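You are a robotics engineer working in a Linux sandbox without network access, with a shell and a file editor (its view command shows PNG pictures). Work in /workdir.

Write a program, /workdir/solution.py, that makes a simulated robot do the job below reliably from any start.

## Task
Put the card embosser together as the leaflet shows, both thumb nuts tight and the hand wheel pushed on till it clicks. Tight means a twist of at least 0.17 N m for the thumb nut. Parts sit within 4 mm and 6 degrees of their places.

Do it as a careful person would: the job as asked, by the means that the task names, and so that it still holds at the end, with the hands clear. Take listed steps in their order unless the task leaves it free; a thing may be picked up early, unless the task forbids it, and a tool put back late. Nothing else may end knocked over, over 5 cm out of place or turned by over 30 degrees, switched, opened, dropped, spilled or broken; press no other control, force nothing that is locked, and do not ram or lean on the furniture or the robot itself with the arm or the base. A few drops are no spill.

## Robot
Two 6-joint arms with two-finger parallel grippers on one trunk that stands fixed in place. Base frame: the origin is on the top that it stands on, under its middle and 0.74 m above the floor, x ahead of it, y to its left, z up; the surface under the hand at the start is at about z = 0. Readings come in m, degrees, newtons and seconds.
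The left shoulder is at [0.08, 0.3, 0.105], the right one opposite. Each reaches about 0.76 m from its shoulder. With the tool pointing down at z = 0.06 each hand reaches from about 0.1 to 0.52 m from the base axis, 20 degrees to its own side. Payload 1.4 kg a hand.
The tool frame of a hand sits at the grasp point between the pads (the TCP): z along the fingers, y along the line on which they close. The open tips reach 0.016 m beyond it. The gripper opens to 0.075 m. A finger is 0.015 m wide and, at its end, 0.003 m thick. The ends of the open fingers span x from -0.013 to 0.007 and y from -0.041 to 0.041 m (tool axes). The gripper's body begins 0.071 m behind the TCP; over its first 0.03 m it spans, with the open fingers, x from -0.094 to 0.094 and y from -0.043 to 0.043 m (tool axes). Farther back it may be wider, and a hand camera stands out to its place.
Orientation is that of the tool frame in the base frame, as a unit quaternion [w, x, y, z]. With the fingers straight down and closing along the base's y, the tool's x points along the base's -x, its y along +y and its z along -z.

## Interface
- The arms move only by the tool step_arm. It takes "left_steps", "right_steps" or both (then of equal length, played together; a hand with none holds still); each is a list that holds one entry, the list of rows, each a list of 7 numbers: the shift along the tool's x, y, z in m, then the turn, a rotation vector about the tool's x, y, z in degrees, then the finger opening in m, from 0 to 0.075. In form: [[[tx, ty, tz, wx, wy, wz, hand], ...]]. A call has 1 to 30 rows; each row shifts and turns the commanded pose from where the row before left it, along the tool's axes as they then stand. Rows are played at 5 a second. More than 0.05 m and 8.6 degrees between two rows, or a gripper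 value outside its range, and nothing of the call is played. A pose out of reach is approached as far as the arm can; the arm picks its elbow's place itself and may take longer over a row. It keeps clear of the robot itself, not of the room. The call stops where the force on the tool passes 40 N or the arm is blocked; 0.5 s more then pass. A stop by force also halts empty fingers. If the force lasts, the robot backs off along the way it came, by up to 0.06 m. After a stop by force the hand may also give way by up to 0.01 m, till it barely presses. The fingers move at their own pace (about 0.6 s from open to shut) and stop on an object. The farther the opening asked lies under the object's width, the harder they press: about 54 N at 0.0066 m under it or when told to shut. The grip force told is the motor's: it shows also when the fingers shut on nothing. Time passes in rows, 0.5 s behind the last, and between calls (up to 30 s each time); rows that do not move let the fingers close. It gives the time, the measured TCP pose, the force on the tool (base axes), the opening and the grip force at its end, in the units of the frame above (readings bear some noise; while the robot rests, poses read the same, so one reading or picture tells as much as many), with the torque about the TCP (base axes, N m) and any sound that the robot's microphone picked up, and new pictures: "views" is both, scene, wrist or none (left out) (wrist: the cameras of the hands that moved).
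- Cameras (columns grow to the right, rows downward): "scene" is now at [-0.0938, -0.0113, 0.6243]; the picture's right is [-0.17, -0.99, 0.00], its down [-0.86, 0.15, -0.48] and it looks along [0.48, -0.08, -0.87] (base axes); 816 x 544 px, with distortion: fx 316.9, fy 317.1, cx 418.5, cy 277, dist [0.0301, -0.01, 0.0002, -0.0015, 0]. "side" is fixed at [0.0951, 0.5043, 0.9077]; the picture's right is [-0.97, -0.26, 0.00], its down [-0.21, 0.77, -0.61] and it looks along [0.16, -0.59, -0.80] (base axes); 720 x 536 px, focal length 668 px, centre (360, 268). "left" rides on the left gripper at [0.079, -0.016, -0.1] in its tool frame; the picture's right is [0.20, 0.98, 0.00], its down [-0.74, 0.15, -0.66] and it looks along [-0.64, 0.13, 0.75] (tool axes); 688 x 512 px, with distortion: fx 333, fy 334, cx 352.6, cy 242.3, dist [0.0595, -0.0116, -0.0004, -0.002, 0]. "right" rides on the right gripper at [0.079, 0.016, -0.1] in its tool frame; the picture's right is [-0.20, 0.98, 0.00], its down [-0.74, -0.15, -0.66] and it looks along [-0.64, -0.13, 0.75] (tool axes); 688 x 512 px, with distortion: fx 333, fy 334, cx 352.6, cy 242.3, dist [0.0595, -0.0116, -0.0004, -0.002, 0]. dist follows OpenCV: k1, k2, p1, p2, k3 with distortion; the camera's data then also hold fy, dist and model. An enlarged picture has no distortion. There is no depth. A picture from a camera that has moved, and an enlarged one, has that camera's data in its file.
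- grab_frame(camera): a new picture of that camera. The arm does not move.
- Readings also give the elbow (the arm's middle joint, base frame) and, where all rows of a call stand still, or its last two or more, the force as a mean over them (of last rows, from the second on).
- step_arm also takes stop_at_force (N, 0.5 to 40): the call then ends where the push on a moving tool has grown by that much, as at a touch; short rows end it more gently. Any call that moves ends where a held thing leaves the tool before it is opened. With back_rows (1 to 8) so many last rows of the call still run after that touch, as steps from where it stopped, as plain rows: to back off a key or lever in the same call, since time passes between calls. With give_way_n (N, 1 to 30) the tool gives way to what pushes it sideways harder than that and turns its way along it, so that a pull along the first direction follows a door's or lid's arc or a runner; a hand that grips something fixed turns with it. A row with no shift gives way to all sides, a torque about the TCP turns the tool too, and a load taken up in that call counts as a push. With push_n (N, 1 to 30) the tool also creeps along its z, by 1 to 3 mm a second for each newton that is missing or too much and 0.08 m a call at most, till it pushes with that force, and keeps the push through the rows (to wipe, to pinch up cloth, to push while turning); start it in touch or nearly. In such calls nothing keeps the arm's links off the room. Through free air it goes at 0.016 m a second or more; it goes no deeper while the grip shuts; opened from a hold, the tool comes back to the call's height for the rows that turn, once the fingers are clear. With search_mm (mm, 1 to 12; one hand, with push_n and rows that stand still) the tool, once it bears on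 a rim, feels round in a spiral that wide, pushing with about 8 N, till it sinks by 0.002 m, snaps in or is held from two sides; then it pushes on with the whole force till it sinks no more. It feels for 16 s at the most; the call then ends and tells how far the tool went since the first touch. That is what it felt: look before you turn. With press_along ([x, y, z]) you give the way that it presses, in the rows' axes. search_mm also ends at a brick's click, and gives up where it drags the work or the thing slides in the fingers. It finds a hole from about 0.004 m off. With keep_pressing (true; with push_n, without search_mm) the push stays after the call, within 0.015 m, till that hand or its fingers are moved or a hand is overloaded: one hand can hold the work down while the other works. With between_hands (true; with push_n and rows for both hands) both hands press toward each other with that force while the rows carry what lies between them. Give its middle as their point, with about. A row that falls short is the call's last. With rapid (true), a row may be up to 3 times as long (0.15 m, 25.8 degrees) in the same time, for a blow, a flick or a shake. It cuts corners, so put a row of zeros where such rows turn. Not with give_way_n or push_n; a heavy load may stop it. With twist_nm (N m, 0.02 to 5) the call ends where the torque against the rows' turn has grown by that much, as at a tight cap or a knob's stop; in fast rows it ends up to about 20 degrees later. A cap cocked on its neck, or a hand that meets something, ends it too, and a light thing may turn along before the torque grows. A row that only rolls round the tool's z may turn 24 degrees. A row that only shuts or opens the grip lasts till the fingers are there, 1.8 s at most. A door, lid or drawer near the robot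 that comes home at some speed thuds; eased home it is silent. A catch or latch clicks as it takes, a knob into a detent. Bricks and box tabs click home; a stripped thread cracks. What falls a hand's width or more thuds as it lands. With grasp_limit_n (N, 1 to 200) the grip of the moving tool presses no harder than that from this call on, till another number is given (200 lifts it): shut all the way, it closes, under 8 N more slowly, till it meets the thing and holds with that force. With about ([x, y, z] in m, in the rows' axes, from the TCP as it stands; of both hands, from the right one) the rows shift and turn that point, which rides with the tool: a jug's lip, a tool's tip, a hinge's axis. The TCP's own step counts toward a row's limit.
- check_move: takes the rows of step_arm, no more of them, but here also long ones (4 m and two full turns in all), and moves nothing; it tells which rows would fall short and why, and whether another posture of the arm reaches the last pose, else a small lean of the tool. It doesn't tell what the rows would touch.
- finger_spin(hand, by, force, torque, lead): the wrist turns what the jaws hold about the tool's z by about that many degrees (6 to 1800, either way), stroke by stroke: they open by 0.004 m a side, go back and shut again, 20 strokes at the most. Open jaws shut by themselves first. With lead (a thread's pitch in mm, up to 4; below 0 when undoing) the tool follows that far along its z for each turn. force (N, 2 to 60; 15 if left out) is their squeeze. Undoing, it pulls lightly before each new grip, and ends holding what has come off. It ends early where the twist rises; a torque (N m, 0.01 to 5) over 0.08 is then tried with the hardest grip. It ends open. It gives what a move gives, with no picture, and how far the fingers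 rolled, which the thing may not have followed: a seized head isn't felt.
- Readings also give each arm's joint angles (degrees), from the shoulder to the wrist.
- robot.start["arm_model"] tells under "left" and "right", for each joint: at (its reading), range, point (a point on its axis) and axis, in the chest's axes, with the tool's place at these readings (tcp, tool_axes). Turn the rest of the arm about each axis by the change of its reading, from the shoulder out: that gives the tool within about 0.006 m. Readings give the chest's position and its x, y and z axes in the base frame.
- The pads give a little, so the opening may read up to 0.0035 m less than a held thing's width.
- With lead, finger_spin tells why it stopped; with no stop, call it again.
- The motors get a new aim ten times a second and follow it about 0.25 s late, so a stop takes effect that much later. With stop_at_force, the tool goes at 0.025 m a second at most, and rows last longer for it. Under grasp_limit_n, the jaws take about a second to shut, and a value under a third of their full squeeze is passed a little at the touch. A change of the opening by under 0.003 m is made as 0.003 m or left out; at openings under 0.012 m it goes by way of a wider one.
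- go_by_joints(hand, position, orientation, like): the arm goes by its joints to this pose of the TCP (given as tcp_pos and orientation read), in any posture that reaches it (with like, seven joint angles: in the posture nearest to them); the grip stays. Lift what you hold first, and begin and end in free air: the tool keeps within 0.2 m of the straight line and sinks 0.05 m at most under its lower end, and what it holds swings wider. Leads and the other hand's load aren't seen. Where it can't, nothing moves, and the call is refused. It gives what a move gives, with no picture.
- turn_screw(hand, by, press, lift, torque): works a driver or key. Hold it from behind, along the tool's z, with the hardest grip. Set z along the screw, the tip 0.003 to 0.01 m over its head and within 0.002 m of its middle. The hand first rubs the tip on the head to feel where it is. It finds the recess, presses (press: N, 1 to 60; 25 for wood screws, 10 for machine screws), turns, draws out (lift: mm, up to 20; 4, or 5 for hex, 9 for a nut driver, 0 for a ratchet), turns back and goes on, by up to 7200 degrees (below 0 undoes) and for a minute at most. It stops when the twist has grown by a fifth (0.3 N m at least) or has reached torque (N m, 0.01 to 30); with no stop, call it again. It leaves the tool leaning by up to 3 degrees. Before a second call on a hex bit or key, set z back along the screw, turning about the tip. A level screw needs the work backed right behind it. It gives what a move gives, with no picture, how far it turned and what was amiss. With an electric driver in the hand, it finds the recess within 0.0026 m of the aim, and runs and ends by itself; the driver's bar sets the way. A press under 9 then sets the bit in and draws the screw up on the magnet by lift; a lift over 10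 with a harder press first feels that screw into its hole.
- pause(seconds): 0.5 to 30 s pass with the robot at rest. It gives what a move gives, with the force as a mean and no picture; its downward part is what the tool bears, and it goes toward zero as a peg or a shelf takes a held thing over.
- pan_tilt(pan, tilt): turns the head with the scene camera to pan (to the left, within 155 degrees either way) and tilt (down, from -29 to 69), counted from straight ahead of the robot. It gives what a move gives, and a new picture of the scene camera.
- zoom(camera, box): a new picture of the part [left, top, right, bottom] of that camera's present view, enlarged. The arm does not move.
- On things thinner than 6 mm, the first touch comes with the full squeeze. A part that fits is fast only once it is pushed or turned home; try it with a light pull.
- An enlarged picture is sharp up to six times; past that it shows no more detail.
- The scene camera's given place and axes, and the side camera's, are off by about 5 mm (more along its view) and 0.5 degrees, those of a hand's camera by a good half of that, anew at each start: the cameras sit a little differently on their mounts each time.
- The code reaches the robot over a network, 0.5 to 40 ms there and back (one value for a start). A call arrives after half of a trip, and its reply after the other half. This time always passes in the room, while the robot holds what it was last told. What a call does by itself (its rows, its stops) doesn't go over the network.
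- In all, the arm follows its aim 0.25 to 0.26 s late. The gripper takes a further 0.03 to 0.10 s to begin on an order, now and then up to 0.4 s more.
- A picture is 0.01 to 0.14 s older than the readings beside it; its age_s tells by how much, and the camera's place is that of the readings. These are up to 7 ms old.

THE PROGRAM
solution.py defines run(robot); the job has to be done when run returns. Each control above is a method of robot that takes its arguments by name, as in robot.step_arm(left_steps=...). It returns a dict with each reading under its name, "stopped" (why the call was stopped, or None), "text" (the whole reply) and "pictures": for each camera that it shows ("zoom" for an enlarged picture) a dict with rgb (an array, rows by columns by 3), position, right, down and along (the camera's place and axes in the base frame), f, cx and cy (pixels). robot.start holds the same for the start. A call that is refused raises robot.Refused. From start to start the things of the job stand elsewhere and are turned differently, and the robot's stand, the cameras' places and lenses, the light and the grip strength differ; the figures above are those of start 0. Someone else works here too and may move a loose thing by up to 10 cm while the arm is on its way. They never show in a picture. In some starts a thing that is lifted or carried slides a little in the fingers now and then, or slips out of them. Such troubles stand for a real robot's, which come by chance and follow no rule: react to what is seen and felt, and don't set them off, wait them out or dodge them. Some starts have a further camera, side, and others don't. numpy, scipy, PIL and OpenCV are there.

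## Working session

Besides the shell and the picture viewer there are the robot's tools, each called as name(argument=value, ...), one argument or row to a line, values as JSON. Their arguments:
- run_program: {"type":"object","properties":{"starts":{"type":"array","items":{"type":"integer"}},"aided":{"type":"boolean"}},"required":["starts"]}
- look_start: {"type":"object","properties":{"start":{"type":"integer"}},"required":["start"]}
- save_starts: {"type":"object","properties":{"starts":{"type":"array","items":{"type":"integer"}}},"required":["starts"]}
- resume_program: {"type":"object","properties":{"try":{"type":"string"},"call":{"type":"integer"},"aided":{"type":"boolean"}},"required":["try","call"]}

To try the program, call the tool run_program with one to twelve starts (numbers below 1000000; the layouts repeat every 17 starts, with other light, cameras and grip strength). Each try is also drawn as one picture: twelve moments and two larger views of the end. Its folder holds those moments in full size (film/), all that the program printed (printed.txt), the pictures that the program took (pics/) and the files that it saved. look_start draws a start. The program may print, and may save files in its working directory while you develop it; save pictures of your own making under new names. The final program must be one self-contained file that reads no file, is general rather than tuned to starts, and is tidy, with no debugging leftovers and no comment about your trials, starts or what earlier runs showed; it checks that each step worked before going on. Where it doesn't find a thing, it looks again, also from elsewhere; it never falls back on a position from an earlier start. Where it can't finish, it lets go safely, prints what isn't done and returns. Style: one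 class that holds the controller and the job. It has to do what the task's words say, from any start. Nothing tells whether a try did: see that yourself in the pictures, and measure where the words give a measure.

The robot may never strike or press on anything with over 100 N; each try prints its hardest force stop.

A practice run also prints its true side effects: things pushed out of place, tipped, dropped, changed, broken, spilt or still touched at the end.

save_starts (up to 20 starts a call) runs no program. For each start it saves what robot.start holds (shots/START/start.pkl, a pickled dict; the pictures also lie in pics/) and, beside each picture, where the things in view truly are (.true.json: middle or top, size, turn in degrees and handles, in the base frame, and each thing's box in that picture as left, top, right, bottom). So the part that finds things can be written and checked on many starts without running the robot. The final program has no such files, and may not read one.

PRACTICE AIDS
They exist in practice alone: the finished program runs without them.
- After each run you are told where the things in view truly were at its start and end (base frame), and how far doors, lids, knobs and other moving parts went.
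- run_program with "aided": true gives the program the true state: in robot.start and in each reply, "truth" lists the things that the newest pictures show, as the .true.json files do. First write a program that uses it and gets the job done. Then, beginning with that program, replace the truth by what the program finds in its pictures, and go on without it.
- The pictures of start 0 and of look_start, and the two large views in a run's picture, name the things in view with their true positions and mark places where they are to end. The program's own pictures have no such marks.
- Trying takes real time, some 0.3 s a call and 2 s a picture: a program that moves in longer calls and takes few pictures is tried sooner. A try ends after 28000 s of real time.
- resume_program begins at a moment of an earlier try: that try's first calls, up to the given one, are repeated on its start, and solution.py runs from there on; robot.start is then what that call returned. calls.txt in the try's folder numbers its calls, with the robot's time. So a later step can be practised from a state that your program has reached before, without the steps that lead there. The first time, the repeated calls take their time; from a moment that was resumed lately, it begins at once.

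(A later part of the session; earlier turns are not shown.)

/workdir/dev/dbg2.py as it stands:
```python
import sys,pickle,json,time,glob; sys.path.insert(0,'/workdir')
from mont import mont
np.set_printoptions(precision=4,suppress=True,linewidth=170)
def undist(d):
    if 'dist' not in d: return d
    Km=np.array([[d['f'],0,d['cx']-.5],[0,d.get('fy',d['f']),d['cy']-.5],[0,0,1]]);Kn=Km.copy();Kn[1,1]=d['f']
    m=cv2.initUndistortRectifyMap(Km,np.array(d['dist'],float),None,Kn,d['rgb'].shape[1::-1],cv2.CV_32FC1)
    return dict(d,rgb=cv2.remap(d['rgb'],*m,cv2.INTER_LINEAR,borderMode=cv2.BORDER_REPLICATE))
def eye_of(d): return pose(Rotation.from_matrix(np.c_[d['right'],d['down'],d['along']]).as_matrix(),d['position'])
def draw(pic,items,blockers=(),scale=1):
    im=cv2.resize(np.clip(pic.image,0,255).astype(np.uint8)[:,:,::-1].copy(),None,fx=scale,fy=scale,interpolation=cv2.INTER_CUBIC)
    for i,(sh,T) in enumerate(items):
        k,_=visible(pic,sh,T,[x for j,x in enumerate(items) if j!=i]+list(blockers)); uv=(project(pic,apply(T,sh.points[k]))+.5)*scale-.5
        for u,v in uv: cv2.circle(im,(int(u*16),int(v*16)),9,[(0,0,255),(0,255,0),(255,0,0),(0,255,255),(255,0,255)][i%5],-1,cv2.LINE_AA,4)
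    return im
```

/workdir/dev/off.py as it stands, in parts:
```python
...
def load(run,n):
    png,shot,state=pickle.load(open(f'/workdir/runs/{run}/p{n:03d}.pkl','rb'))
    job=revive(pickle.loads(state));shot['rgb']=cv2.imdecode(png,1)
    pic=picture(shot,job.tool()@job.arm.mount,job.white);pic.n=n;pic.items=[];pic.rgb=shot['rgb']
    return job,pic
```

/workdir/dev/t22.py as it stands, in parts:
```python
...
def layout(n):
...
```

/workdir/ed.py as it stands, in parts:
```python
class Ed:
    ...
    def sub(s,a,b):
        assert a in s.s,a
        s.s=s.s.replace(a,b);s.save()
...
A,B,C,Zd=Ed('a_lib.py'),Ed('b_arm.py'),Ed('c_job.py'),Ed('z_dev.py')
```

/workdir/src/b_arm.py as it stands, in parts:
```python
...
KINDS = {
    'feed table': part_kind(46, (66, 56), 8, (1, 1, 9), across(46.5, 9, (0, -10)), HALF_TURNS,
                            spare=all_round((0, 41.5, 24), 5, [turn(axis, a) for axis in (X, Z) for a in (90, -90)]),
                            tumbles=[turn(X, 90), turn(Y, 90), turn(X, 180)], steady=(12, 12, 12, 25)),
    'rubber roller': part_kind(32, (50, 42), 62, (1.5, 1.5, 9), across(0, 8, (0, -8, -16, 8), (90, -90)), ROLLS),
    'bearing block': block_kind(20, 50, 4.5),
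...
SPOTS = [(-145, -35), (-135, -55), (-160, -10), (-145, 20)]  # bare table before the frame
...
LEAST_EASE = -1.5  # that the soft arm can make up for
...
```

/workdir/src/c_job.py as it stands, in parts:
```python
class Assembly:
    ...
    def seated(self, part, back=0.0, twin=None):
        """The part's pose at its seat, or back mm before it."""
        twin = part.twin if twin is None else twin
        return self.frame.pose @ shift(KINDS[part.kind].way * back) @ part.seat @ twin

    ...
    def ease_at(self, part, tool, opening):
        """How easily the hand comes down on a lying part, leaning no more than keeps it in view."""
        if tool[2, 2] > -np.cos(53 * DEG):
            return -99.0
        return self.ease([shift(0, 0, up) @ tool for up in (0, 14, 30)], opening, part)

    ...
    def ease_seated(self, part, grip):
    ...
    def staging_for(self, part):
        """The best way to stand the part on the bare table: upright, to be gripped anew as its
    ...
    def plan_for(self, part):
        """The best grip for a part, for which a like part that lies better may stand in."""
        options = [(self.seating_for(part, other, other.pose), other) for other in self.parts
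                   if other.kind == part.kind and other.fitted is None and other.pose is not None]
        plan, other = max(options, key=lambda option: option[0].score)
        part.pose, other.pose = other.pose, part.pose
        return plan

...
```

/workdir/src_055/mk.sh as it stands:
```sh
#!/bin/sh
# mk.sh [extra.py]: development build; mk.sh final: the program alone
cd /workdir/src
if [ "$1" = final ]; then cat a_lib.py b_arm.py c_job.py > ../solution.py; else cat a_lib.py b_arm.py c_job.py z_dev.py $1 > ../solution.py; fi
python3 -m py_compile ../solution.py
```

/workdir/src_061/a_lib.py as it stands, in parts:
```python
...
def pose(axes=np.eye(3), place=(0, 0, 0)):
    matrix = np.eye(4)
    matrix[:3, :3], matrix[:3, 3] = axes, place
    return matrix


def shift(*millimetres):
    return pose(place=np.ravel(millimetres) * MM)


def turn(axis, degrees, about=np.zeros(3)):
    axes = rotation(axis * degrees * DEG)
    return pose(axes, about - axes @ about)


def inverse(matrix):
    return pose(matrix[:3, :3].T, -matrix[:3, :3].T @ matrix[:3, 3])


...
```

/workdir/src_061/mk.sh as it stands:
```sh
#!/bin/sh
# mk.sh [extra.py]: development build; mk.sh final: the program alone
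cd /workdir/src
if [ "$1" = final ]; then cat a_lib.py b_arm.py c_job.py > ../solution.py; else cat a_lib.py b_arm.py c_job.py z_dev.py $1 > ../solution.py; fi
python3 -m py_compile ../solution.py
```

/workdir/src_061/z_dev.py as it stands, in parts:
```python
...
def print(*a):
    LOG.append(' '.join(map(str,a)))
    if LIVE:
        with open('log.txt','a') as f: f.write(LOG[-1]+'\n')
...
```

```bash
cd /workdir && sed -n 1370,1840p solution.py
```

```text
            self.settle()
            if not self.see_lying(part, 15, 8):
                return False
        self.glide(shift(0, 0, 3) @ part.pose @ plan.tool)
        for attempt in range(4):
            if not self.see_lying(part, 15, 8):
                self.rise(50)
                return False
            if not near(part.pose, planned, 20, 15):
                raise RuntimeError(f'the {part.kind} lies otherwise than it seemed')
            miss = inverse(part.pose @ plan.tool) @ self.tool()
            miss[2, 3] /= min(1 + attempt, 2.5)
            if near(miss, np.eye(4), 1.5 + 0.5 * attempt, 2 + 0.5 * attempt):
                break
            self.settle(readings_for(self.arm, part.pose @ plan.tool))
        else:
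            raise RuntimeError(f"the fingers don't get to the {part.kind}")
        self.set_fingers(kind.width - 0.008)
        self.held, part.lay, part.grip = part, part.pose, inverse(self.tool()) @ part.pose
        self.arm.empty_sag = np.clip(self.arm.sag, -0.5 * DEG, 0.5 * DEG)
        if not self.holding(part):
            self.let_go(plan.spread, 50)
            raise RuntimeError(f"the {part.kind} isn't between the fingers")
        return True

    def let_go(self, opening, rise):
        part = self.held
        part.pose, part.gauged, self.held = self.tool() @ part.grip, None, None
        self.arm.goal = self.readings()
        self.play([self.arm.goal])
        self.set_fingers(opening)
        self.arm.sag = self.arm.empty_sag
        self.rise(rise)

    # ------------------------------------------------------------ putting a part in

    def sunk(self, readings, millimetres):
        """The readings after the shoulder alone has lowered the tool: at the frame's
        height that is straight down, and friction holds the other joints still."""
        return readings - np.eye(6)[1] * millimetres * MM / chain(self.arm, readings)[1][2, 1]

    def see_both(self, part):
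        """Measures the held part and the frame in one picture."""
        pic = self.look(self.around(part, 35) if part.kind.endswith('block') else None)
        if part.kind == 'thumb nut':
            self.see_frame(pic)
            pic = self.look(self.around(part, 20))
        if not self.see_grip(pic):
            raise RuntimeError(f"the {part.kind} isn't to be seen in the fingers")
        if part.kind != 'thumb nut':
            self.see_frame(pic)
        return pic

    def astray(self, part, at, back):
        """How far, along the frame's axes, the part's leading points are off their way in."""
        probes = part.coarse.probes
        lead = probes @ part.twin[:3, :3].T @ KINDS[part.kind].way
        front = probes[lead < lead.min() + MM]
        off = (apply(at, front) - apply(self.seated(part, back), front)) @ self.frame.pose[:3, :3]
        return off[np.abs(off).argmax(0), range(3)]

    def advanced(self, part, readings, millimetres):
        """The readings after the held part has gone so far along its way in."""
        if part.kind != 'hand wheel':
            return self.sunk(readings, millimetres)
        step = pose(place=-self.frame.pose[:3, 1] * millimetres * MM)
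        return readings_for(self.arm, step @ tool_at(self.arm, readings))

    def line_up(self, part, gap=5.0):
        """Brings the held part to rest gap mm before its way in."""
        kind = KINDS[part.kind]
        for attempt in range(10):
            touch = readings_for(self.arm, self.seated(part, kind.entry) @ inverse(part.grip))
            goal = self.advanced(part, touch, -gap)
            if attempt == 0:
                self.follow(between(self.arm, self.arm.goal, goal, 0.008))
            self.settle(goal)
            self.see_both(part)
            height = self.before_seat(part) - kind.entry
            meeting = tool_at(self.arm, self.advanced(part, self.readings(), height)) @ part.grip
            off = self.astray(part, meeting, kind.entry)
            if (np.abs(off) < kind.play * (1 + attempt / 10)).all():
                break
        return height

    def before_seat(self, part):
        """How many mm the held part still has to go."""
        off = (self.tool() @ part.grip - self.seated(part))[:3, 3]
        return off @ self.frame.pose[:3, :3] @ KINDS[part.kind].way / MM

    def work_to(self, target, shake=1.0):
        """Takes the tool straight to a pose, shaking the joints so that the part finds its way."""
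        start = tool_at(self.arm, self.arm.goal)
        step = difference(target, start)
        count = 2 * int(norm(step[:3]) / 0.008) + 4
        shares = np.minimum(np.arange(1, count + 5) / count, 1)
        path = np.repeat([readings_for(self.arm, moved(start, step * share)) for share in shares], 2, axis=0)
        swings = np.repeat(np.r_[[shake] * count, 0.9, 0.7, 0.5, 0] * (-1) ** np.arange(count + 4), 2)
        self.play(path, np.outer(swings, SHAKE) * friction(path))

    def work_in(self, part, back, shake=1.0):
        self.work_to(self.seated(part, back) @ inverse(part.grip), shake)

    def sink(self, millimetres, far_enough=lambda: False):
        """Lowers the tool by the shoulder alone, ever more firmly, until it is far enough down."""
        goal = self.sunk(self.arm.goal, millimetres)
        for lead in (0.1, 0.7, 1.3):
            self.play([goal] * 3, np.eye(6)[1] * (friction(goal) + lead * DEG))
            if far_enough():
                return

    def press(self, wheel, back, force):
        """Presses the held wheel along the stub, back mm before its seat. Each joint is led by
        what the force bends it, so the soft wrist keeps the wheel square."""
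        at = self.seated(wheel, back)
        goal = readings_for(self.arm, at @ inverse(wheel.grip))
        self.shake(goal, bend(self.arm, goal, at[:3, 3], -at[:3, 1] * force))

    def gauge(self, nut):
        """Sets the held nut's flat on the tip of the stud, to learn how far off the camera it is."""
        entry = KINDS[nut.kind].entry
        for _ in range(3):
            self.glide(self.seated(nut, entry + 6) @ inverse(nut.grip) @ shift(0, 7, 0))
            self.settle()
            self.sink(11)
            eye = self.see_both(nut).eye[:3, 3]
            at = self.tool() @ nut.grip
            sight, rise = apply(at, nut.model.middle) - eye, entry - self.before_seat(nut)
            at = pose(place=sight / sight[2] * rise * MM) @ at
            aside = norm((inverse(self.seated(nut)) @ at)[:2, 3]) / MM
            if 4.5 < aside < 11 and abs(rise) < 6:
                nut.gauged = nut.grip = inverse(self.tool()) @ at
            self.rise(12)
            if nut.gauged is not None:
                return
        raise RuntimeError("the thumb nut doesn't meet its stud")

    def enter(self, part):
        """Lines the held part up and starts it on its way in. False if it stays out."""
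        kind = KINDS[part.kind]
        if part.kind == 'thumb nut':
            part.gauged = None
            self.gauge(part)
        if part.kind == 'hand wheel':
            self.line_up(part, 3)
            self.press(part, kind.entry - 2, 1.2)
        else:
            self.sink(self.line_up(part, 5) + 7, lambda: self.before_seat(part) < kind.entry - 4)
            for shake in (1.2, 1.7):
                if self.before_seat(part) > kind.entry - 4:
                    self.work_in(part, kind.entry - 10, shake)
        self.see_both(part)
        return self.before_seat(part) < kind.entry - 3.3

    def lower_in(self, part):
        """Works the entered part down. False unless it gets far enough to be let go."""
        kind = KINDS[part.kind]
        self.work_in(part, kind.short or -4)
        pic = self.look()
        self.see_frame(pic)
        self.see_grip(pic)
        return self.before_seat(part) < kind.entry - max(3.3, kind.entry / 2 - 2.5)

    def push_home(self, wheel):
        """Pushes the wheel on, ever harder, until it clicks, and lets go of it."""
        self.clicked = False
        for force in (3, 3, 12, 17, 21, 25, PUSH):
            self.press(wheel, max(self.before_seat(wheel) - 2, 1), force)
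            if self.clicked or self.arm.adrift:
                break
            self.see_frame(self.look())
        self.press(wheel, self.before_seat(wheel), 0)
        self.let_go(KINDS[wheel.kind].spread[1], 70)

    def draw_out(self, part):
        self.moor()
        self.glide(self.seated(part, KINDS[part.kind].entry + 8) @ inverse(part.grip))

    def insert(self, part):
        """Takes the held part to its seat and lets go of it there."""
        kind = KINDS[part.kind]
        self.rise(30)
        self.attempt = self.seated(part, kind.entry + 12) @ inverse(part.grip)
        self.hover(self.seated(part, kind.entry + kind.hover) @ inverse(part.grip))
        self.settle()
        self.see_both(part)
        if part.kind == 'thumb nut':
            self.see_stud(part)
        for _ in range(5):
            if self.enter(part):
                if part.kind == 'hand wheel':
                    return self.push_home(part)
                if self.lower_in(part):
                    return self.let_go(kind.spread[1], kind.entry + 25)
            self.draw_out(part)
        raise RuntimeError(f"the {part.kind} won't go in")

    def on_its_way(self, part, at):
        """How many mm a part at this pose has to go, or None if it isn't on its way in."""
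        kind = KINDS[part.kind]
        off = apply(inverse(self.frame.pose), at[:3, 3]) - part.seat[:3, 3]
        along = off @ kind.way
        if norm(off - along * kind.way) < 0.003 and -0.003 < along < (kind.entry - 2) * MM:
            return along / MM
        return None

    def inspect(self, part):
        """Finds where a part has got to that was let go in the frame, from up to three sides."""
        left, best, back = part.pose, None, 6 if part.kind == 'thumb nut' else 0
        for yaw in (None, -20, 60):
            part.pose = left
            if yaw is not None:
                self.arm.opening = OPEN
                self.travel(self.view_of(left[:3, 3], yaw))
            pic = self.look(self.around(part, 50))
            self.see_frame(pic)
            for at in (self.seated(part, back), left):
                found = self.measure(pic, part, at, belief(3, 3), 5)
                found = found if found and found.match > 0.7 else None
                if found and found.match > 0.76 and near(found.pose, self.seated(part, back), 3, 4):
                    part.pose = found.pose
                    self.check_ends(pic, part)
                    return found
                best = max(filter(None, (best, found)), key=lambda option: option.match, default=None)
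        part.pose = best and best.pose
        return best

    def sits(self, part):
        return (part.pose is not None and near(part.pose, self.seated(part), 3, 4)
                and (self.clicked or part.kind != 'hand wheel'))

    def stroke_for(self, nut):
        """The tool's poses, from the seated nut, through the widest clockwise stroke."""
        x, y, _ = apply(inverse(self.frame.pose), self.arm.points[0]) - nut.seat[:3, 3]
        outward = np.arctan2(-y, -x) / DEG
        for half in (60, 45, 30, 20):
            for tilt in (10, 15, 20, 25):
                tools = [self.frame.pose @ nut.seat @ grasp(outward + yaw, tilt, (0, 0, 9.5), 3.5)
                         for yaw in np.arange(half, -half - 1, -5)]
                if self.ease([shift(0, 0, 7) @ tool for tool in tools[::2]], KINDS[nut.kind].spread[1], nut) > 1:
                    return [inverse(self.frame.pose @ nut.seat) @ tool for tool in tools]
        raise RuntimeError("the thumb nut can't be turned")

    def height_of(self, nut, guess):
        """Measures how many mm the nut stands above its seat. None if it isn't on its stud."""
        pic = self.look(self.around(nut, 45))
        self.see_frame(pic)
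        found = self.measure(pic, nut, self.seated(nut, guess), belief((0.3, 0.3, 3), 0.5), 3)
        return found and (inverse(self.seated(nut)) @ found.pose)[2, 3] / MM

    def twist(self, nut, path, force, grip, torque):
        """Grips the nut and turns it through a stroke, bearing down on it with a force.
        Gives the degrees turned and whether the torque has ended the stroke."""
        spread = KINDS[nut.kind].spread[1]
        self.set_fingers(0.0, grip)
        if not self.holding(nut):
            self.set_fingers(spread)
            nut.pose = None
            raise RuntimeError("the thumb nut isn't on its stud")
        start = self.tool()
        leads = [bend(self.arm, readings, nut.pose[:3, 3], -Z * force) for readings in path[1:-2]]
        stopped = not self.follow(path[1:], np.vstack([leads, np.zeros((2, 6))]), twist_nm=torque)
        turned = -difference(self.tool(), start)[5] / DEG
        self.set_fingers(spread)
        self.moor()
        return turned, stopped

    def tighten(self, nut, height):
        """Turns the nut down its stud, stroke by stroke, until it twice withstands the torque.
        Two firmer strokes follow, in which the fingers slip on the nut before its thread could strip."""
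        stroke, firm = self.stroke_for(nut), 0

        def path():
            return [readings_for(self.arm, self.seated(nut, height, np.eye(4)) @ tool) for tool in stroke]

        self.arm.opening = KINDS[nut.kind].spread[1]
        self.hover(tool_at(self.arm, path()[0]), 25)
        self.see_frame(self.look())
        self.follow(between(self.arm, self.arm.goal, path()[0], 0.008))
        for count in range(70):
            self.settle(path()[0])
            if count % 4 == 0:
                seen = self.height_of(nut, height)
                height = height if seen is None else seen
            turned, stopped = self.twist(nut, path(), 5 if count < 3 or height > 5.5 else 0, *TWISTS[firm])
            firm = firm + 1 if firm >= 2 or (stopped and turned < 35) else int(stopped)
            height = max(height - turned / 360, 0)
            nut.pose = self.seated(nut, height)
            if firm == len(TWISTS):
                break
            self.follow(path()[:round(turned / 5)][::-2] + path()[:1])
        seen = self.height_of(nut, 0)
        self.rise(30)
        nut.pose = None if seen is None else self.seated(nut, seen)
        if firm < len(TWISTS):
            raise RuntimeError("the thumb nut doesn't get tight")

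    def staging_for(self, part):
        """The best way to stand the part on the bare table: upright, to be gripped anew as its
        seat needs, or else as near to upright as one move gets it."""
        kind, best = KINDS[part.kind], Record(ease=-99.0)
        now = np.argmax([max(lie[2] @ (part.pose @ twin)[2] for twin in kind.twins) for lie in kind.lies])
        for lie, (x, y) in product(range(now + 1), SPOTS):
            if best.ease > (0 if (x, y) == SPOTS[0] else 1.5):
                break
            spot = self.site @ shift(x, y, 0)
            plan = self.choose_grip(part, part.pose, lambda grip: self.ease_set_down(part, spot, lie, grip), kind.spare)
            if plan.ease > best.ease and now == 0:
                plan.ease = min(plan.ease, self.seating_for(part, part, plan.there).ease)
            best = max(best, plan, key=lambda option: option.ease)
        return best

    def seating_for(self, part, lying, at):
        """The best grip that takes a thing, lying at a pose, to the part's seat."""
        return self.choose_grip(lying, at, lambda grip: self.ease_seated(part, grip))

    def put_down(self, part, spot):
        """Stands the held part on a spot. If it has slid too far for that, it is set down as it hangs."""
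        self.rise(30)
        planned = spot @ inverse(part.grip)
        self.hover(planned, 25)
        self.see_grip(self.look(self.around(part, 25)))
        if slack(self.arm, readings_for(self.arm, spot @ inverse(part.grip))) < -1:
            spot = shift(0, 0, (bottom(part, spot) - bottom(part, planned @ part.grip)) / MM) @ planned @ part.grip
        self.glide(shift(0, 0, 6) @ spot @ inverse(part.grip))
        self.settle()
        self.sink(8)
        self.let_go(KINDS[part.kind].spread[0], 40)
        self.see_lying(part, 25, 15, doubt=True)

    def plan_for(self, part):
        """The best grip for a part, for which a like part that lies better may stand in."""
        options = [(self.seating_for(part, other, other.pose), other) for other in self.parts
                   if other.kind == part.kind and other.fitted is None and other.pose is not None]
        plan, other = max(options, key=lambda option: option[0].score)
        part.pose, other.pose = other.pose, part.pose
        return plan

    def bring(self, part):
        """Moves a part from where it lies into the frame, or else to where it is easier to grip."""
        plan = self.plan_for(part)
        staging = self.staging_for(part) if plan.ease < 1 else plan
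        if staging.ease > max(plan.ease + 1, LEAST_EASE):
            if self.take(part, staging):
                self.put_down(part, staging.there)
        elif plan.ease < LEAST_EASE:
            part.pose = None
            raise RuntimeError(f'the {part.kind} is out of reach')
        elif self.take(part, plan):
            part.twin = plan.there
            self.insert(part)
            self.inspect(part)

    def push_again(self, wheel):
        """Grips the wheel where it is, on its stub, and pushes it on."""
        plan = self.seating_for(wheel, wheel, wheel.pose)
        if plan.ease < LEAST_EASE:
            raise RuntimeError('the hand wheel is out of reach')
        wheel.pose, wheel.twin = self.seated(wheel, self.on_its_way(wheel, wheel.pose), np.eye(4)), plan.there
        plan.twin = wheel.twin
        if self.take(wheel, plan):
            self.push_home(wheel)
            self.inspect(wheel)

    def fit_part(self, part):
        """One go at fitting a part, from wherever it lies."""
        def started(kind):
            return part.kind == kind and part.pose is not None and self.on_its_way(part, part.pose) is not None

        if part.pose is None:
            self.look_for(part)
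            if self.sits(part) and part.kind != 'thumb nut':
                return self.note_fitted(part)
        if part.pose is None:
            raise RuntimeError(f"the {part.kind} isn't to be found")
        if started('hand wheel'):
            self.push_again(part)
        elif not started('thumb nut'):
            self.bring(part)
        if started('thumb nut'):
            self.tighten(part, self.on_its_way(part, part.pose))
        if self.sits(part):
            self.note_fitted(part)

    def note_fitted(self, part):
        part.fitted, part.pose = inverse(self.frame.pose) @ self.seated(part), self.seated(part)
        if part.kind in LANDMARKS + ('thumb nut',):
            self.take_landmark(part if part.kind in LANDMARKS else self.parts[7])

    def free_hand(self):
        """Frees the hand after trouble. A part that it still holds goes back to where it lay."""
        part = self.held
        self.moor()
        if part is None:
            self.rise(40)
        elif not self.holding(part):
            self.let_go(self.arm.opening, 40)
            part.pose = None
        elif self.on_its_way(part, self.tool() @ part.grip) is None:
            self.put_down(part, part.lay)
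        elif part.kind == 'hand wheel':
            self.let_go(KINDS[part.kind].spread[1], 70)
        else:
            self.draw_out(part)
            self.put_down(part, part.lay)

    def set_down_here(self):
        """Lowers a held part straight down onto whatever is under it, and lets go."""
        if self.held:
            self.moor()
            tool, opening, path = tool_at(self.arm, self.arm.goal), self.arm.opening, [self.arm.goal]
            for height in np.arange(tool[2, 3], 0, -0.003):
                readings = raised(self.arm, tool, height)
                if readings is None or min(self.lowest(readings) - 0.002, self.clearance(readings, opening)) < 0:
                    break
                path.append(readings)
            self.follow(path)
            self.let_go(KINDS[self.held.kind].spread[1], 40)

    def withdraw(self):
        """Takes the empty hand up and away from the embosser."""
        if self.site is not None:
            self.view_frame()
        self.rise(90)

    def manages(self, step, *arguments):
        """Does a step. False if it has run into trouble."""
        try:
            step(*arguments)
        except Exception as trouble:
            print(f'Trouble: {trouble}.')
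            if self.attempt is not None and not isinstance(trouble, LookupError):
                self.mishaps.append(self.attempt)
            return False
        finally:
            self.attempt = None
        return True

    def recover(self, part):
        """Empties the hand after a failed go, and has the part looked for anew unless it's in the frame."""
        if not self.manages(self.free_hand) and not self.manages(self.free_hand):
            self.set_down_here()
        if part.pose is not None and self.on_its_way(part, part.pose) is None:
            part.pose = None

    def prepare(self):
        self.park_left_arm()
        self.find_frame()
        self.calibrate()
        self.survey()

    def assemble(self):
        self.prepare()
        for part in self.parts:
            for _ in range(GOES):
                if part.fitted is None:
                    if not self.manages(self.fit_part, part):
                        self.recover(part)
            if part.fitted is None:
                raise RuntimeError(f"the {part.kind} can't be fitted")

    def run(self):
        if not self.manages(self.assemble):
            self.manages(self.set_down_here)
        self.manages(self.withdraw)
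        left = [part.kind for part in self.parts if part.fitted is None]
        print(f"Not fitted: {', '.join(left)}." if left else 'The embosser is together.')


def run(robot):
    Assembly(robot).run()
```

```bash
cd /workdir && ls shots | head -30; ls shots/1 shots/1/pics; python3 - <<'E'
import json,glob,collections
for s in sorted(int(p.split('/')[-1]) for p in glob.glob('shots/*') if p.split('/')[-1].isdigit())[:17]:
    seen={}
    for f in glob.glob(f'shots/{s}/pics/*scene.true.json'):
        d=json.load(open(f))
        d=d if isinstance(d,list) else d.get('things',d)
        print(s,[(t['name'][:8],t.get('yaw',t.get('turn'))) for t in d if 'block' in t['name'] or 'table' in t['name'] or 'bridge' in t['name'] or 'fluted' in t['name'] or 'frame' in t['name']])
E
cat dev/t22.py; grep -n "refusal" src/*.py; ls runs/061_start191; tail -3 runs/061_start191/calls.txt
```

```text
0
1
10
11
12
13
14
15
16
2
3
4
5
6
7
8
9
shots/1:
pics
start.pkl

shots/1/pics:
000_left.json
000_left.png
000_left.true.json
000_right.json
000_right.png
000_right.true.json
000_scene.json
000_scene.png
000_scene.true.json
000_side.json
000_side.png
000_side.true.json
0 [('fluted r', 172.0), ('bearing ', -98.0), ('pressure', -98.0), ('bearing ', -98.0), ('pressure', -98.0), ('bridge p', -98.0), ('feed tab', -98.0)]
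1 [('fluted r', -179.0), ('bearing ', -89.0), ('pressure', -89.0), ('bearing ', -89.0), ('pressure', -89.0), ('bridge p', -89.0), ('feed tab', -89.0)]
2 [('fluted r', -173.0), ('bearing ', -83.0), ('pressure', -83.0), ('bearing ', -83.0), ('pressure', -83.0), ('bridge p', -83.0), ('feed tab', -83.0)]
3 [('fluted r', -170.0), ('bearing ', -80.0), ('pressure', -80.0), ('bearing ', -80.0), ('pressure', -80.0), ('bridge p', -80.0), ('feed tab', -80.0)]
4 [('fluted r', -168.0), ('bearing ', -78.0), ('pressure', -78.0), ('bearing ', -78.0), ('pressure', -78.0), ('bridge p', -78.0), ('feed tab', -78.0)]
5 [('fluted r', 178.0), ('bearing ', -92.0), ('pressure', -92.0), ('bearing ', -92.0), ('pressure', -92.0), ('bridge p', -92.0), ('feed tab', -92.0)]
6 [('fluted r', 175.0), ('bearing ', -95.0), ('pressure', -95.0), ('bearing ', -95.0), ('pressure', -95.0), ('bridge p', -95.0), ('feed tab', -95.0)]
7 [('fluted r', -170.0), ('pressure', -80.0), ('bearing ', -80.0), ('pressure', -80.0), ('bridge p', -80.0), ('feed tab', -80.0)]
8 [('fluted r', -171.0), ('bearing ', -81.0), ('pressure', -81.0), ('bearing ', -81.0), ('pressure', -81.0), ('bridge p', -81.0), ('feed tab', -81.0)]
9 [('fluted r', -180.0), ('bearing ', -90.0), ('pressure', -90.0), ('bearing ', -90.0), ('pressure', -90.0), ('bridge p', -90.0), ('feed tab', -90.0)]
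10 [('fluted r', -167.0), ('bearing ', -77.0), ('pressure', -77.0), ('bearing ', -77.0), ('pressure', -77.0), ('bridge p', -77.0), ('feed tab', -77.0)]
11 [('fluted r', 171.0), ('bearing ', -99.0), ('pressure', -99.0), ('bearing ', -99.0), ('pressure', -99.0), ('bridge p', -99.0), ('feed tab', -99.0)]
12 [('fluted r', 178.0), ('bearing ', -92.0), ('pressure', -92.0), ('bearing ', -92.0), ('pressure', -92.0), ('bridge p', -92.0), ('feed tab', -92.0)]
13 [('fluted r', -179.0), ('bearing ', -89.0), ('pressure', -89.0), ('bearing ', -89.0), ('pressure', -89.0), ('bridge p', -89.0), ('feed tab', -89.0)]
14 [('fluted r', -179.0), ('bearing ', -89.0), ('pressure', -89.0), ('bearing ', -89.0), ('pressure', -89.0), ('bridge p', -89.0), ('feed tab', -89.0)]
15 [('fluted r', 179.0), ('pressure', -91.0), ('bearing ', -91.0), ('pressure', -91.0), ('bridge p', -91.0), ('feed tab', -91.0)]
16 [('fluted r', -179.0), ('bearing ', -89.0), ('pressure', -89.0), ('bearing ', -89.0), ('pressure', -89.0), ('bridge p', -89.0), ('feed tab', -89.0)]
exec(open('../solution.py').read());exec(open('dbg2.py').read());from builtins import print
NAMES={'rubber roller':(0,-10,0),'fluted roller':(0,0,0),'bearing block':(0,0,-10.5),'pressure block':(0,0,-9),'bridge plate':(0,0,-4),'feed table':(0,0,-24),'thumb nut':(0,0,-7),'hand wheel':(0,0,0)}
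def layout(n):
    tr={}
    for f in glob.glob(f'../shots/{n}/pics/*.true.json'):
        T=json.load(open(f));T=T if isinstance(T,list) else T.get('things',T)
        for t in T:
            L=tr.setdefault(t['name'],[])
            if all(norm(np.array(t['centre'])-u['centre'])>.005 for u in L): L.append(t)
    S=pickle.load(open(f'../shots/{n}/start.pkl','rb'));j=Dev(Record(start=S,n=0))
    j.frame.pose=shift(378,-63,0) if tr['leaflet'][0]['centre'][0]>0.6 else shift(328,-13,0)
    j.site=j.frame.pose;R=turn(Z,tr['parts board'][0]['yaw']+90)
    for p in j.parts:
        if tr.get(p.kind): t=tr[p.kind].pop();p.pose=pose(place=t['centre'])@R@shift(NAMES[p.kind])
    return j
if __name__=='__main__':
  for n in map(int,sys.argv[1:]):
    j=layout(n);out=[];t=time.time()
    for p in j.parts:
        if p.pose is None: out.append(p.kind[:4]+' ?');p.fitted=p.seat;p.lay=shift(900,0,0);continue
        pl=j.plan_for(p);e='%.1f'%pl.ease
        if pl.ease<1: e+='>%.1f'%j.staging_for(p).ease
        p.twin=pl.there
        g=pl.tool;yaw=np.degrees(np.arctan2(-g[0,1],g[1,1]));tilt=np.degrees(np.arcsin(g[2,0]))
        out.append('%s %s'%(p.kind[:3],e)+(' (%.0f,%.0f)'%(yaw,-tilt) if p.kind[0] in 'th' else ''))
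        p.lay=p.pose;p.pose=j.seated(p);p.fitted=p.seat
    print(n,'S' if j.site[0,3]<.35 else 'U',' '.join(out),'%.0fs'%(time.time()-t),flush=True)
src/c_job.py:76:            except self.robot.Refused as refusal:
src/c_job.py:77:                print('  moor refused',refusal)#DEV
calls.txt
film
film.png
pics
printed.txt
solution.py
683 1928.0 s zoom
684 1933.4 s step_arm
685 1936.6 s step_arm
```

```bash
cd /workdir && cat ed.py lg.sh sm.sh dr.sh; cat shots/1/pics/*scene.true.json | head -c 2500
```

```text
class Ed:
    def __init__(s,p): s.p='/workdir/src/'+p;s.s=open(s.p).read()
    def sub(s,a,b):
        assert a in s.s,a
        s.s=s.s.replace(a,b);s.save()
    def span(s,a,b,new):
        i=s.s.index(a);j=s.s.index(b,i) if b else len(s.s);s.s=s.s[:i]+new+s.s[j:];s.save()
    def save(s): open(s.p,'w').write(s.s)
A,B,C,Zd=Ed('a_lib.py'),Ed('b_arm.py'),Ed('c_job.py'),Ed('z_dev.py')
#!/bin/sh
# lg.sh RUN: compact log
grep -v "None hardest\|grasp miss\|search\|landmark\|  sunk\|  stroke [0-9]* h\|gripped\|^ *File\|~~\|\^\^\|^ \[\|^\[\[" /workdir/runs/$1/log.txt | sed 's/ joints .*//; s/the commanded pose.*//; s/  */ /g' | cut -c1-${2:-150}
#!/bin/sh
# sm.sh RUNPREFIX: notable events per start
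for d in /workdir/runs/$1_start*; do r=$(basename $d); echo "--- $r $(tail -1 $d/log.txt)"; /workdir/lg.sh $r 130 | grep -i "trouble\|trying\|NONE\|^ !\|shaken 1.7\|Error" | grep -v "torque grew\|heard: snap" | uniq -c | sed 's/^ *1 //; s/^ *//' | head -${2:-14} | tr '\n' ';' | cut -c1-900; echo; done
#!/bin/sh
# dr.sh RUN: from the last DROP on
./lg.sh $1 ${2:-170} | tac | sed '/DROP\|left the tool/q' | tac | grep -v "votes\|moored" | head -${3:-45}
{"time_s": 0.0, "things": [{"name": "rubber roller", "centre": [0.406, -0.261, 0.022], "size": [0.032, 0.032, 0.16], "yaw": -179.0, "tilt": 90, "foot_top_z": [0.005, 0.039], "box": [396, 284, 468, 313]}, {"name": "fluted roller", "centre": [0.469, -0.27, 0.022], "size": [0.032, 0.032, 0.14], "yaw": -179.0, "tilt": 90, "foot_top_z": [0.005, 0.039], "box": [393, 266, 455, 292]}, {"name": "bearing block", "centre": [0.281, -0.28, 0.016], "size": [0.019, 0.022, 0.021], "yaw": -89.0, "tilt": 0, "foot_top_z": [0.006, 0.027], "box": [460, 336, 476, 354]}, {"name": "pressure block", "centre": [0.234, -0.281, 0.015], "size": [0.019, 0.022, 0.018], "yaw": -89.0, "tilt": 0, "foot_top_z": [0.006, 0.024], "box": [473, 356, 489, 374]}, {"name": "bearing block", "centre": [0.281, -0.325, 0.016], "size": [0.019, 0.022, 0.021], "yaw": -89.0, "tilt": 0, "foot_top_z": [0.006, 0.027], "box": [481, 329, 497, 346]}, {"name": "pressure block", "centre": [0.234, -0.326, 0.015], "size": [0.019, 0.022, 0.018], "yaw": -89.0, "tilt": 0, "foot_top_z": [0.006, 0.024], "box": [494, 348, 510, 366]}, {"name": "bridge plate", "centre": [0.338, -0.227, 0.018], "size": [0.146, 0.052, 0.008], "yaw": -89.0, "tilt": 0, "foot_top_z": [0.014, 0.022], "box": [390, 308, 470, 355]}, {"name": "feed table", "centre": [0.247, -0.199, 0.03], "size": [0.086, 0.044, 0.048],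 "yaw": -89.0, "tilt": 0, "foot_top_z": [0.006, 0.054], "box": [409, 344, 465, 395]}, {"name": "thumb nut", "centre": [0.284, -0.371, 0.013], "size": [0.025, 0.024, 0.014], "yaw": -89.0, "tilt": 0, "foot_top_z": [0.006, 0.02], "box": [502, 322, 515, 336]}, {"name": "thumb nut", "centre": [0.234, -0.372, 0.013], "size": [0.025, 0.024, 0.014], "yaw": -89.0, "tilt": 0, "foot_top_z": [0.006, 0.02], "box": [515, 342, 523, 356]}, {"name": "hand wheel", "centre": [0.34, -0.355, 0.032], "size": [0.052, 0.052, 0.018], "yaw": 1.0, "tilt": 90, "foot_top_z": [0.001, 0.062], "box": [479, 292, 499, 320]}, {"name": "parts board", "centre": [0.356, -0.267, 0.007], "size": [0.25, 0.29, 0.014], "yaw": -89.0, "tilt": 0, "foot_top_z": [0.0, 0.014], "box": [364, 260, 523, 407]}, {"name": "tie ribbon", "centre": [0.364, 0.105, 0.001], "corners": [[0.29, 0.121, 0.001], [0.28, 0.089, 0.001], [0.431, 0.094, 0.001], [0.432, 0.115, 0.001]], "top_z": 0.001, "box": [240, 349, 271, 424]}, {"name": "leaflet", "centre": [0.634, -0.27, 0.133], "size": [0.42, 0.193, 0.265], "yaw": -90.0, "tilt": 0, "foot_top_z": [0.0, 0.265], "box": [283, 111, 493, 290]}, {"name": "leaf
```

```bash
cd /workdir && python3 - <<'E'
from ed import *
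C.sub("""            except self.robot.Refused as refusal:
                print('  moor refused',refusal)#DEV
""","""            except self.robot.Refused:
                print('  moor refused')#DEV
""")
E
grep -n "ease_there\|ease_set_down\|ease_seated\|def spot" src/c_job.py; grep -n "def spot" -A8 src/c_job.py; grep -n "def ease_set_down" -A14 src/c_job.py; grep -n "def likest" -A6 src/*.py
cat > dev/t30.py <<'E'
exec(open('t22.py').read().split("if __name__")[0])
def hy(T): return np.degrees(np.arctan2(-T[0,1],T[1,1]))
for n in map(int,sys.argv[1:]):
    j=layout(n);out=[];t=time.time()
    for p in j.parts[:8]:
        if p.pose is None: out.append(p.kind[:4]+' ?');p.fitted=p.seat;p.lay=shift(900,0,0);continue
        acc=np.eye(4);s=p.kind[:3]
        for go in range(3):
            pl=j.plan_for(p);st=j.staging_for(p) if pl.ease<1 else pl
            if st.ease>max(pl.ease+1,LEAST_EASE):
                s+=' [%.1f>%.1f %.0f>%.0f]'%(pl.ease,st.ease,hy(p.pose@st.twin@st.tool),hy(st.there@st.tool));acc=acc@st.twin;p.pose=st.there
            else:
                acc=acc@pl.twin;p.twin=pl.there;s+=' %.1f'%pl.ease;break
        if (p.twin@inverse(acc))[1,1]<0: s+=' FLIP'
        out.append(s);p.lay=p.pose;p.pose=j.seated(p);p.fitted=p.seat
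    print(n,'S' if j.site[0,3]<.35 else 'U','; '.join(out),flush=True)
E
./mk.sh; cd dev; nproc; for k in "0 1 2 3" "4 5 6 7" "8 9 10 11" "12 13 14 15 16"; do python3 t30.py $k > /tmp/t30_${k%% *}.txt 2>&1 & done; wait; cat /tmp/t30_0.txt /tmp/t30_4.txt /tmp/t30_8.txt /tmp/t30_12.txt
```

```text
450:    def spot(self, pic, part, any_way):
515:    def ease_set_down(self, part, spot, lie, grip):
528:    def ease_seated(self, part, grip):
541:    def choose_grip(self, part, at, ease_there, spare=()):
549:                onward, there = ease_there(grip.tool)
929:            plan = self.choose_grip(part, part.pose, lambda grip: self.ease_set_down(part, spot, lie, grip), kind.spare)
937:        return self.choose_grip(lying, at, lambda grip: self.ease_seated(part, grip))
450:    def spot(self, pic, part, any_way):
451-        """Looks for a part all over a picture. One that may lie any way may also lie on something."""
452-        spots = np.vstack([area(0.04), self.perches()]) if any_way else area(0.04)
453-        found = self.search(pic, part, attitudes_of(part, any_way), spots)
454-        part.pose, part.votes = found and levelled(part, found.pose), 0.0
455-        self.check_ends(pic, part)
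456-        return found
457-
458-    def survey(self):
515:    def ease_set_down(self, part, spot, lie, grip):
516-        """How easily the part is stood on a spot, in a way of lying or near enough to fall into it."""
517-        kind, others = KINDS[part.kind], self.standing(part) + [(self.columns, np.eye(4))]
518-        attitudes = [resting(part, kind.lies[lie] @ turn(grip[:3, 1], short))
519-                     for short in sorted({0, kind.steady[lie], -kind.steady[lie]}, key=abs)]
520-
521-        def ease_with(at):
522-            ease = self.ease_at(part, at @ grip, kind.spread[0])
523-            return ease if ease > -8 and least_gap([(part.coarse, at)], others) > 0.012 else -99.0
524-
525-        return self.easiest([spot @ turn(Z, yaw) @ attitude for attitude in attitudes
526-                             for yaw in sorted(range(-180, 180, 30), key=abs)], ease_with)
527-
528-    def ease_seated(self, part, grip):
529-        kind = KINDS[part.kind]
src/b_arm.py:226:def likest(part, at, like):
src/b_arm.py-227-    """Of the poses in which the part looks much the same as at one, the nearest to another."""
src/b_arm.py-228-    twins = HALF_TURNS if part.kind in MARKS else KINDS[part.kind].twins
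src/b_arm.py-229-    at = max((at @ twin for twin in twins), key=lambda twin: (twin * like)[:3, :3].sum())
src/b_arm.py-230-    return at @ turn(part.spin, rotation_vector(inverse(at) @ like) @ part.spin / DEG)
src/b_arm.py-231-
src/b_arm.py-232-
2
0 U fee 4.0; rub 3.1; bea 3.6; bea 3.1; flu 4.0; pre 1.4; pre [-6.9>2.2 -8>-60] 2.2; bri 4.0
1 U fee 4.0; rub 3.1; bea 3.6; bea 3.1; flu 4.0; pre [-0.2>2.6 1>-0] 2.6; pre [-7.0>2.2 1>-60] 2.2; bri 4.0
2 S fee 3.9; rub 3.7; bea [0.9>3.4 7>-0] 3.6; bea [-0.5>2.4 7>60] 2.4; flu 4.0; pre [-6.9>2.6 -83>90] 2.6 FLIP; pre [-0.5>2.2 7>-60] 2.2 FLIP; bri 4.0
3 U fee 4.0; rub 3.1; bea 3.6; bea 3.1; flu 4.0; pre 2.6; pre [-12.0>2.2 10>-60] 2.2; bri 4.0
4 U fee 4.0; rub 3.2; bea 3.6; bea 3.1; flu 4.0; pre 2.6; pre [-1.9>2.2 12>-0] 2.2; bri 4.0
5 S fee 3.6; rub 3.6; bea [0.5>3.6 -2>-0] 3.6; bea [-4.2>1.9 -2>-0] 1.9; flu 4.0; pre [-9.9>2.6 88>90] 2.6; pre [-0.5>2.2 -2>-60] 2.2 FLIP; bri 4.0
6 U fee 4.0; rub 3.1; bea 3.6; bea 3.1; flu 4.0; pre 1.0; pre [-5.2>2.2 -5>-0] 2.2; bri 4.0
7 U fee 4.0; rub 3.9; bea 3.6; bear ?; flu 4.0; pre 2.6; pre [-5.8>2.2 10>-0] 2.2; bri 4.0
8 U fee 4.0; rub 3.2; bea 3.6; bea 3.1; flu 4.0; pre 2.9; pre [-11.6>2.2 9>-60] 2.2; bri 4.0
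9 U fee 4.0; rub 3.9; bea 3.6; bea 3.1; flu 4.0; pre [-1.3>2.6 -0>-60] 2.6; pre [-6.8>2.2 -0>-60] 2.2; bri 4.0
10 U fee 4.0; rub 3.9; bea 3.6; bea 3.1; flu 4.0; pre 2.6; pre [-1.9>2.2 13>-0] 2.2; bri 4.0
11 U fee 4.0; rub 3.9; bea 3.6; bea [-1.0>3.1 -9>-0] 3.1; flu 4.0; pre [-5.7>2.6 -9>-60] 2.6; pre [-13.2>2.2 81>90] 2.2; bri 4.0
12 U fee 4.0; rub 3.1; bea 3.6; bea 3.1; flu 4.0; pre 1.9; pre [-4.3>2.2 -2>-0] 2.2; bri 4.0
13 S fee 4.0; rub 3.6; bea 3.6; bea [-3.1>1.9 1>-0] 1.9; flu 4.0; pre 2.6; pre [-2.7>1.8 91>90] 1.8; bri 4.0
14 S fee 3.8; rub 3.5; bea 3.9; bea [-0.5>1.9 1>-0] 1.9; flu 4.0; pre [-7.0>2.6 91>90] 2.6; pre [-0.5>2.2 1>-60] 2.2 FLIP; bri 4.0
15 U fee 4.0; rub 3.1; bea 3.6; bear ?; flu 4.0; pre 2.6; pre [-7.0>2.2 -1>-60] 2.2; bri 4.0
16 U fee 4.0; rub 3.1; bea 3.6; bea 3.1; flu 4.0; pre 2.6; pre [-3.1>2.2 1>-0] 2.2; bri 4.0
```

```bash
cd /workdir/dev && sed -i "s|s+=' %.1f'%pl.ease;break|s+=' %.1f (%.0f>%.0f)'%(pl.ease,hy(p.pose@pl.twin@pl.tool),hy(j.seated(p)@pl.tool));break|; s|acc=acc@st.twin;p.pose=st.there|s+=' tw%s at %s'%((rotation_vector(st.twin)/DEG).round(),(st.there[:3,3]/MM).round());acc=acc@st.twin;p.pose=st.there|" t30.py && (python3 t30.py 2 5 & python3 t30.py 14 11 13; wait) | tr ';' '\n' | grep -v "rub\|flu\|bri"
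```

```text
14 S fee 3.8 (91>90)
 bea 3.9 (1>-0)
 bea [-0.5>1.9 1>-0] tw[0. 0. 0.] at [183. -48.   0.] 1.9 (-0>-0)
 pre [-7.0>2.6 91>90] tw[0. 0. 0.] at [183. -48.   0.] 2.6 (-0>-0)
 pre [-0.5>2.2 1>-60] tw[0. 0. 0.] at [183. -48.   0.] 2.2 (120>-0) FLIP
2 S fee 3.9 (97>90)
 bea [0.9>3.4 7>-0] tw[0. 0. 0.] at [183. -48.   0.] 3.6 (-0>-0)
 bea [-0.5>2.4 7>60] tw[0. 0. 0.] at [183. -48.   0.] 2.4 (60>-0)
 pre [-6.9>2.6 -83>90] tw[  0.   0. 180.] at [183. -48.   0.] 2.6 (-0>-0) FLIP
 pre [-0.5>2.2 7>-60] tw[0. 0. 0.] at [183. -48.   0.] 2.2 (120>-0) FLIP
11 U fee 4.0 (81>90)
 bea 3.6 (-9>-0)
 bea [-1.0>3.1 -9>-0] tw[0. 0. 0.] at [233. -98.   0.] 3.1 (-0>-0)
 pre [-5.7>2.6 -9>-60] tw[0. 0. 0.] at [233. -98.   0.] 2.6 (-60>-0)
 pre [-13.2>2.2 81>90] tw[0. 0. 0.] at [233. -98.   0.] 2.2 (-0>-0)
5 S fee 3.6 (88>90)
 bea [0.5>3.6 -2>-0] tw[0. 0. 0.] at [183. -48.   0.] 3.6 (-0>-0)
 bea [-4.2>1.9 -2>-0] tw[0. 0. 0.] at [183. -48.   0.] 1.9 (-0>-0)
 pre [-9.9>2.6 88>90] tw[0. 0. 0.] at [183. -48.   0.] 2.6 (-0>-0)
 pre [-0.5>2.2 -2>-60] tw[0. 0. 0.] at [183. -48.   0.] 2.2 (120>-0) FLIP
13 S fee 4.0 (91>90)
 bea 3.6 (1>-0)
 bea [-3.1>1.9 1>-0] tw[0. 0. 0.] at [183. -48.   0.] 1.9 (-0>-0)
 pre 2.6 (1>-0)
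 pre [-2.7>1.8 91>90] tw[0. 0. 0.] at [183. -48.   0.] 1.8 (-0>-0)
```

```bash
cd /workdir/dev && cat > t31.py <<'E'
exec(open('t22.py').read().split("if __name__")[0])
def hy(T): return np.degrees(np.arctan2(-T[0,1],T[1,1]))
def tl(g): return -np.degrees(np.arcsin(g[2,0]))
for n in map(int,sys.argv[1:]):
    j=layout(n)
    for p in j.parts[:6]:
        if p.pose is None: p.fitted=p.seat;continue
        j.plan_for(p);p.lay=p.pose;p.pose=j.seated(p);p.fitted=p.seat
    p=j.parts[6];j.plan_for(p);t=time.time();st=j.staging_for(p);print(n,'stage %.1f tilt %.0f  %.1fs'%(st.ease,tl(st.tool),time.time()-t))
    k=KINDS[p.kind]
    print(' seat',[(round(tl(g.tool)),round(j.ease_seated(p,g.tool)[0],1)) for g in k.grips])
    for x,y in SPOTS:
        row=[]
        for yaw in range(-120,121,30):
            at=j.site@shift(x,y,0)@turn(Z,yaw)
            down=j.ease_at(p,at@st.tool,k.spread[0])
            up=max(min(j.ease_at(p,at@g.tool,g.spread),j.ease_seated(p,g.tool)[0]) for g in k.grips)
            row.append('%d: %.1f/%.1f'%(yaw,down,up))
        print(' ',(x,y),'  '.join(row))
E
python3 t31.py 14 & python3 t31.py 0 > /tmp/o0; wait; cat /tmp/o0
```

```text
14 stage 2.2 tilt -20  0.6s
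 seat [(10, np.float64(-4.1)), (5, np.float64(-9.3)), (15, np.float64(2.2)), (0, np.float64(-7.4)), (20, np.float64(1.6)), (-5, np.float64(-5.7)), (25, np.float64(1.1)), (-10, np.float64(-4.1)), (30, np.float64(0.6)), (-15, np.float64(-2.7)), (-20, np.float64(-1.5)), (-25, np.float64(-0.5))]
  (-145, -35) -120: -58.6/-58.4  -90: -26.8/-25.3  -60: 4.0/-0.5  -30: -9.8/2.2  0: -21.0/1.8  30: -14.0/2.2  60: -9.8/2.2  90: 4.0/2.2  120: 4.0/2.2
  (-135, -55) -120: -64.2/-64.2  -90: -20.6/-18.6  -60: 4.0/-0.5  -30: -3.0/2.2  0: -28.5/2.2  30: -14.0/2.2  60: -9.5/2.2  90: 4.0/2.2  120: 4.0/2.2
  (-160, -10) -120: -52.1/-51.6  -90: -34.4/-33.3  -60: 4.0/-0.5  -30: -17.1/2.2  0: -9.2/-4.1  30: -13.0/2.2  60: 0.2/2.2  90: 2.4/2.2  120: 4.0/2.2
  (-145, 20) -120: -53.4/-53.2  -90: -35.1/-34.3  -60: -6.0/-4.1  -30: -17.2/2.2  0: -12.1/0.8  30: -16.0/2.2  60: -4.7/2.2  90: -3.0/2.2  120: 4.0/2.2
0 stage 2.2 tilt -5  0.5s
 seat [(10, np.float64(-1.7)), (5, np.float64(-12.0)), (15, np.float64(2.2)), (0, np.float64(-17.3)), (20, np.float64(1.6)), (-5, np.float64(-15.8)), (25, np.float64(1.1)), (-10, np.float64(-14.4)), (30, np.float64(0.6)), (-15, np.float64(-13.3)), (-20, np.float64(-12.3)), (-25, np.float64(-11.6))]
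  (-145, -35) -120: -50.9/-47.6  -90: -14.1/-11.6  -60: 4.0/2.2  -30: -3.2/2.2  0: -3.9/2.2  30: 0.2/2.2  60: 4.0/2.2  90: 4.0/2.2  120: 4.0/2.2
  (-135, -55) -120: -44.9/-39.9  -90: -8.4/-11.6  -60: 4.0/2.2  -30: -2.3/2.2  0: -3.9/2.2  30: 0.5/2.2  60: -0.8/2.2  90: 4.0/2.2  120: 4.0/2.2
  (-160, -10) -120: -58.3/-56.9  -90: -21.3/-12.4  -60: 4.0/-1.1  -30: 4.0/2.2  0: 4.0/2.2  30: 4.0/2.2  60: 4.0/2.2  90: 4.0/2.2  120: 4.0/2.2
  (-145, 20) -120: -59.6/-58.8  -90: -23.4/-16.6  -60: 4.0/-1.7  -30: 0.4/2.2  0: 4.0/2.2  30: 0.3/2.2  60: 4.0/2.2  90: 4.0/2.2  120: 4.0/2.2
```

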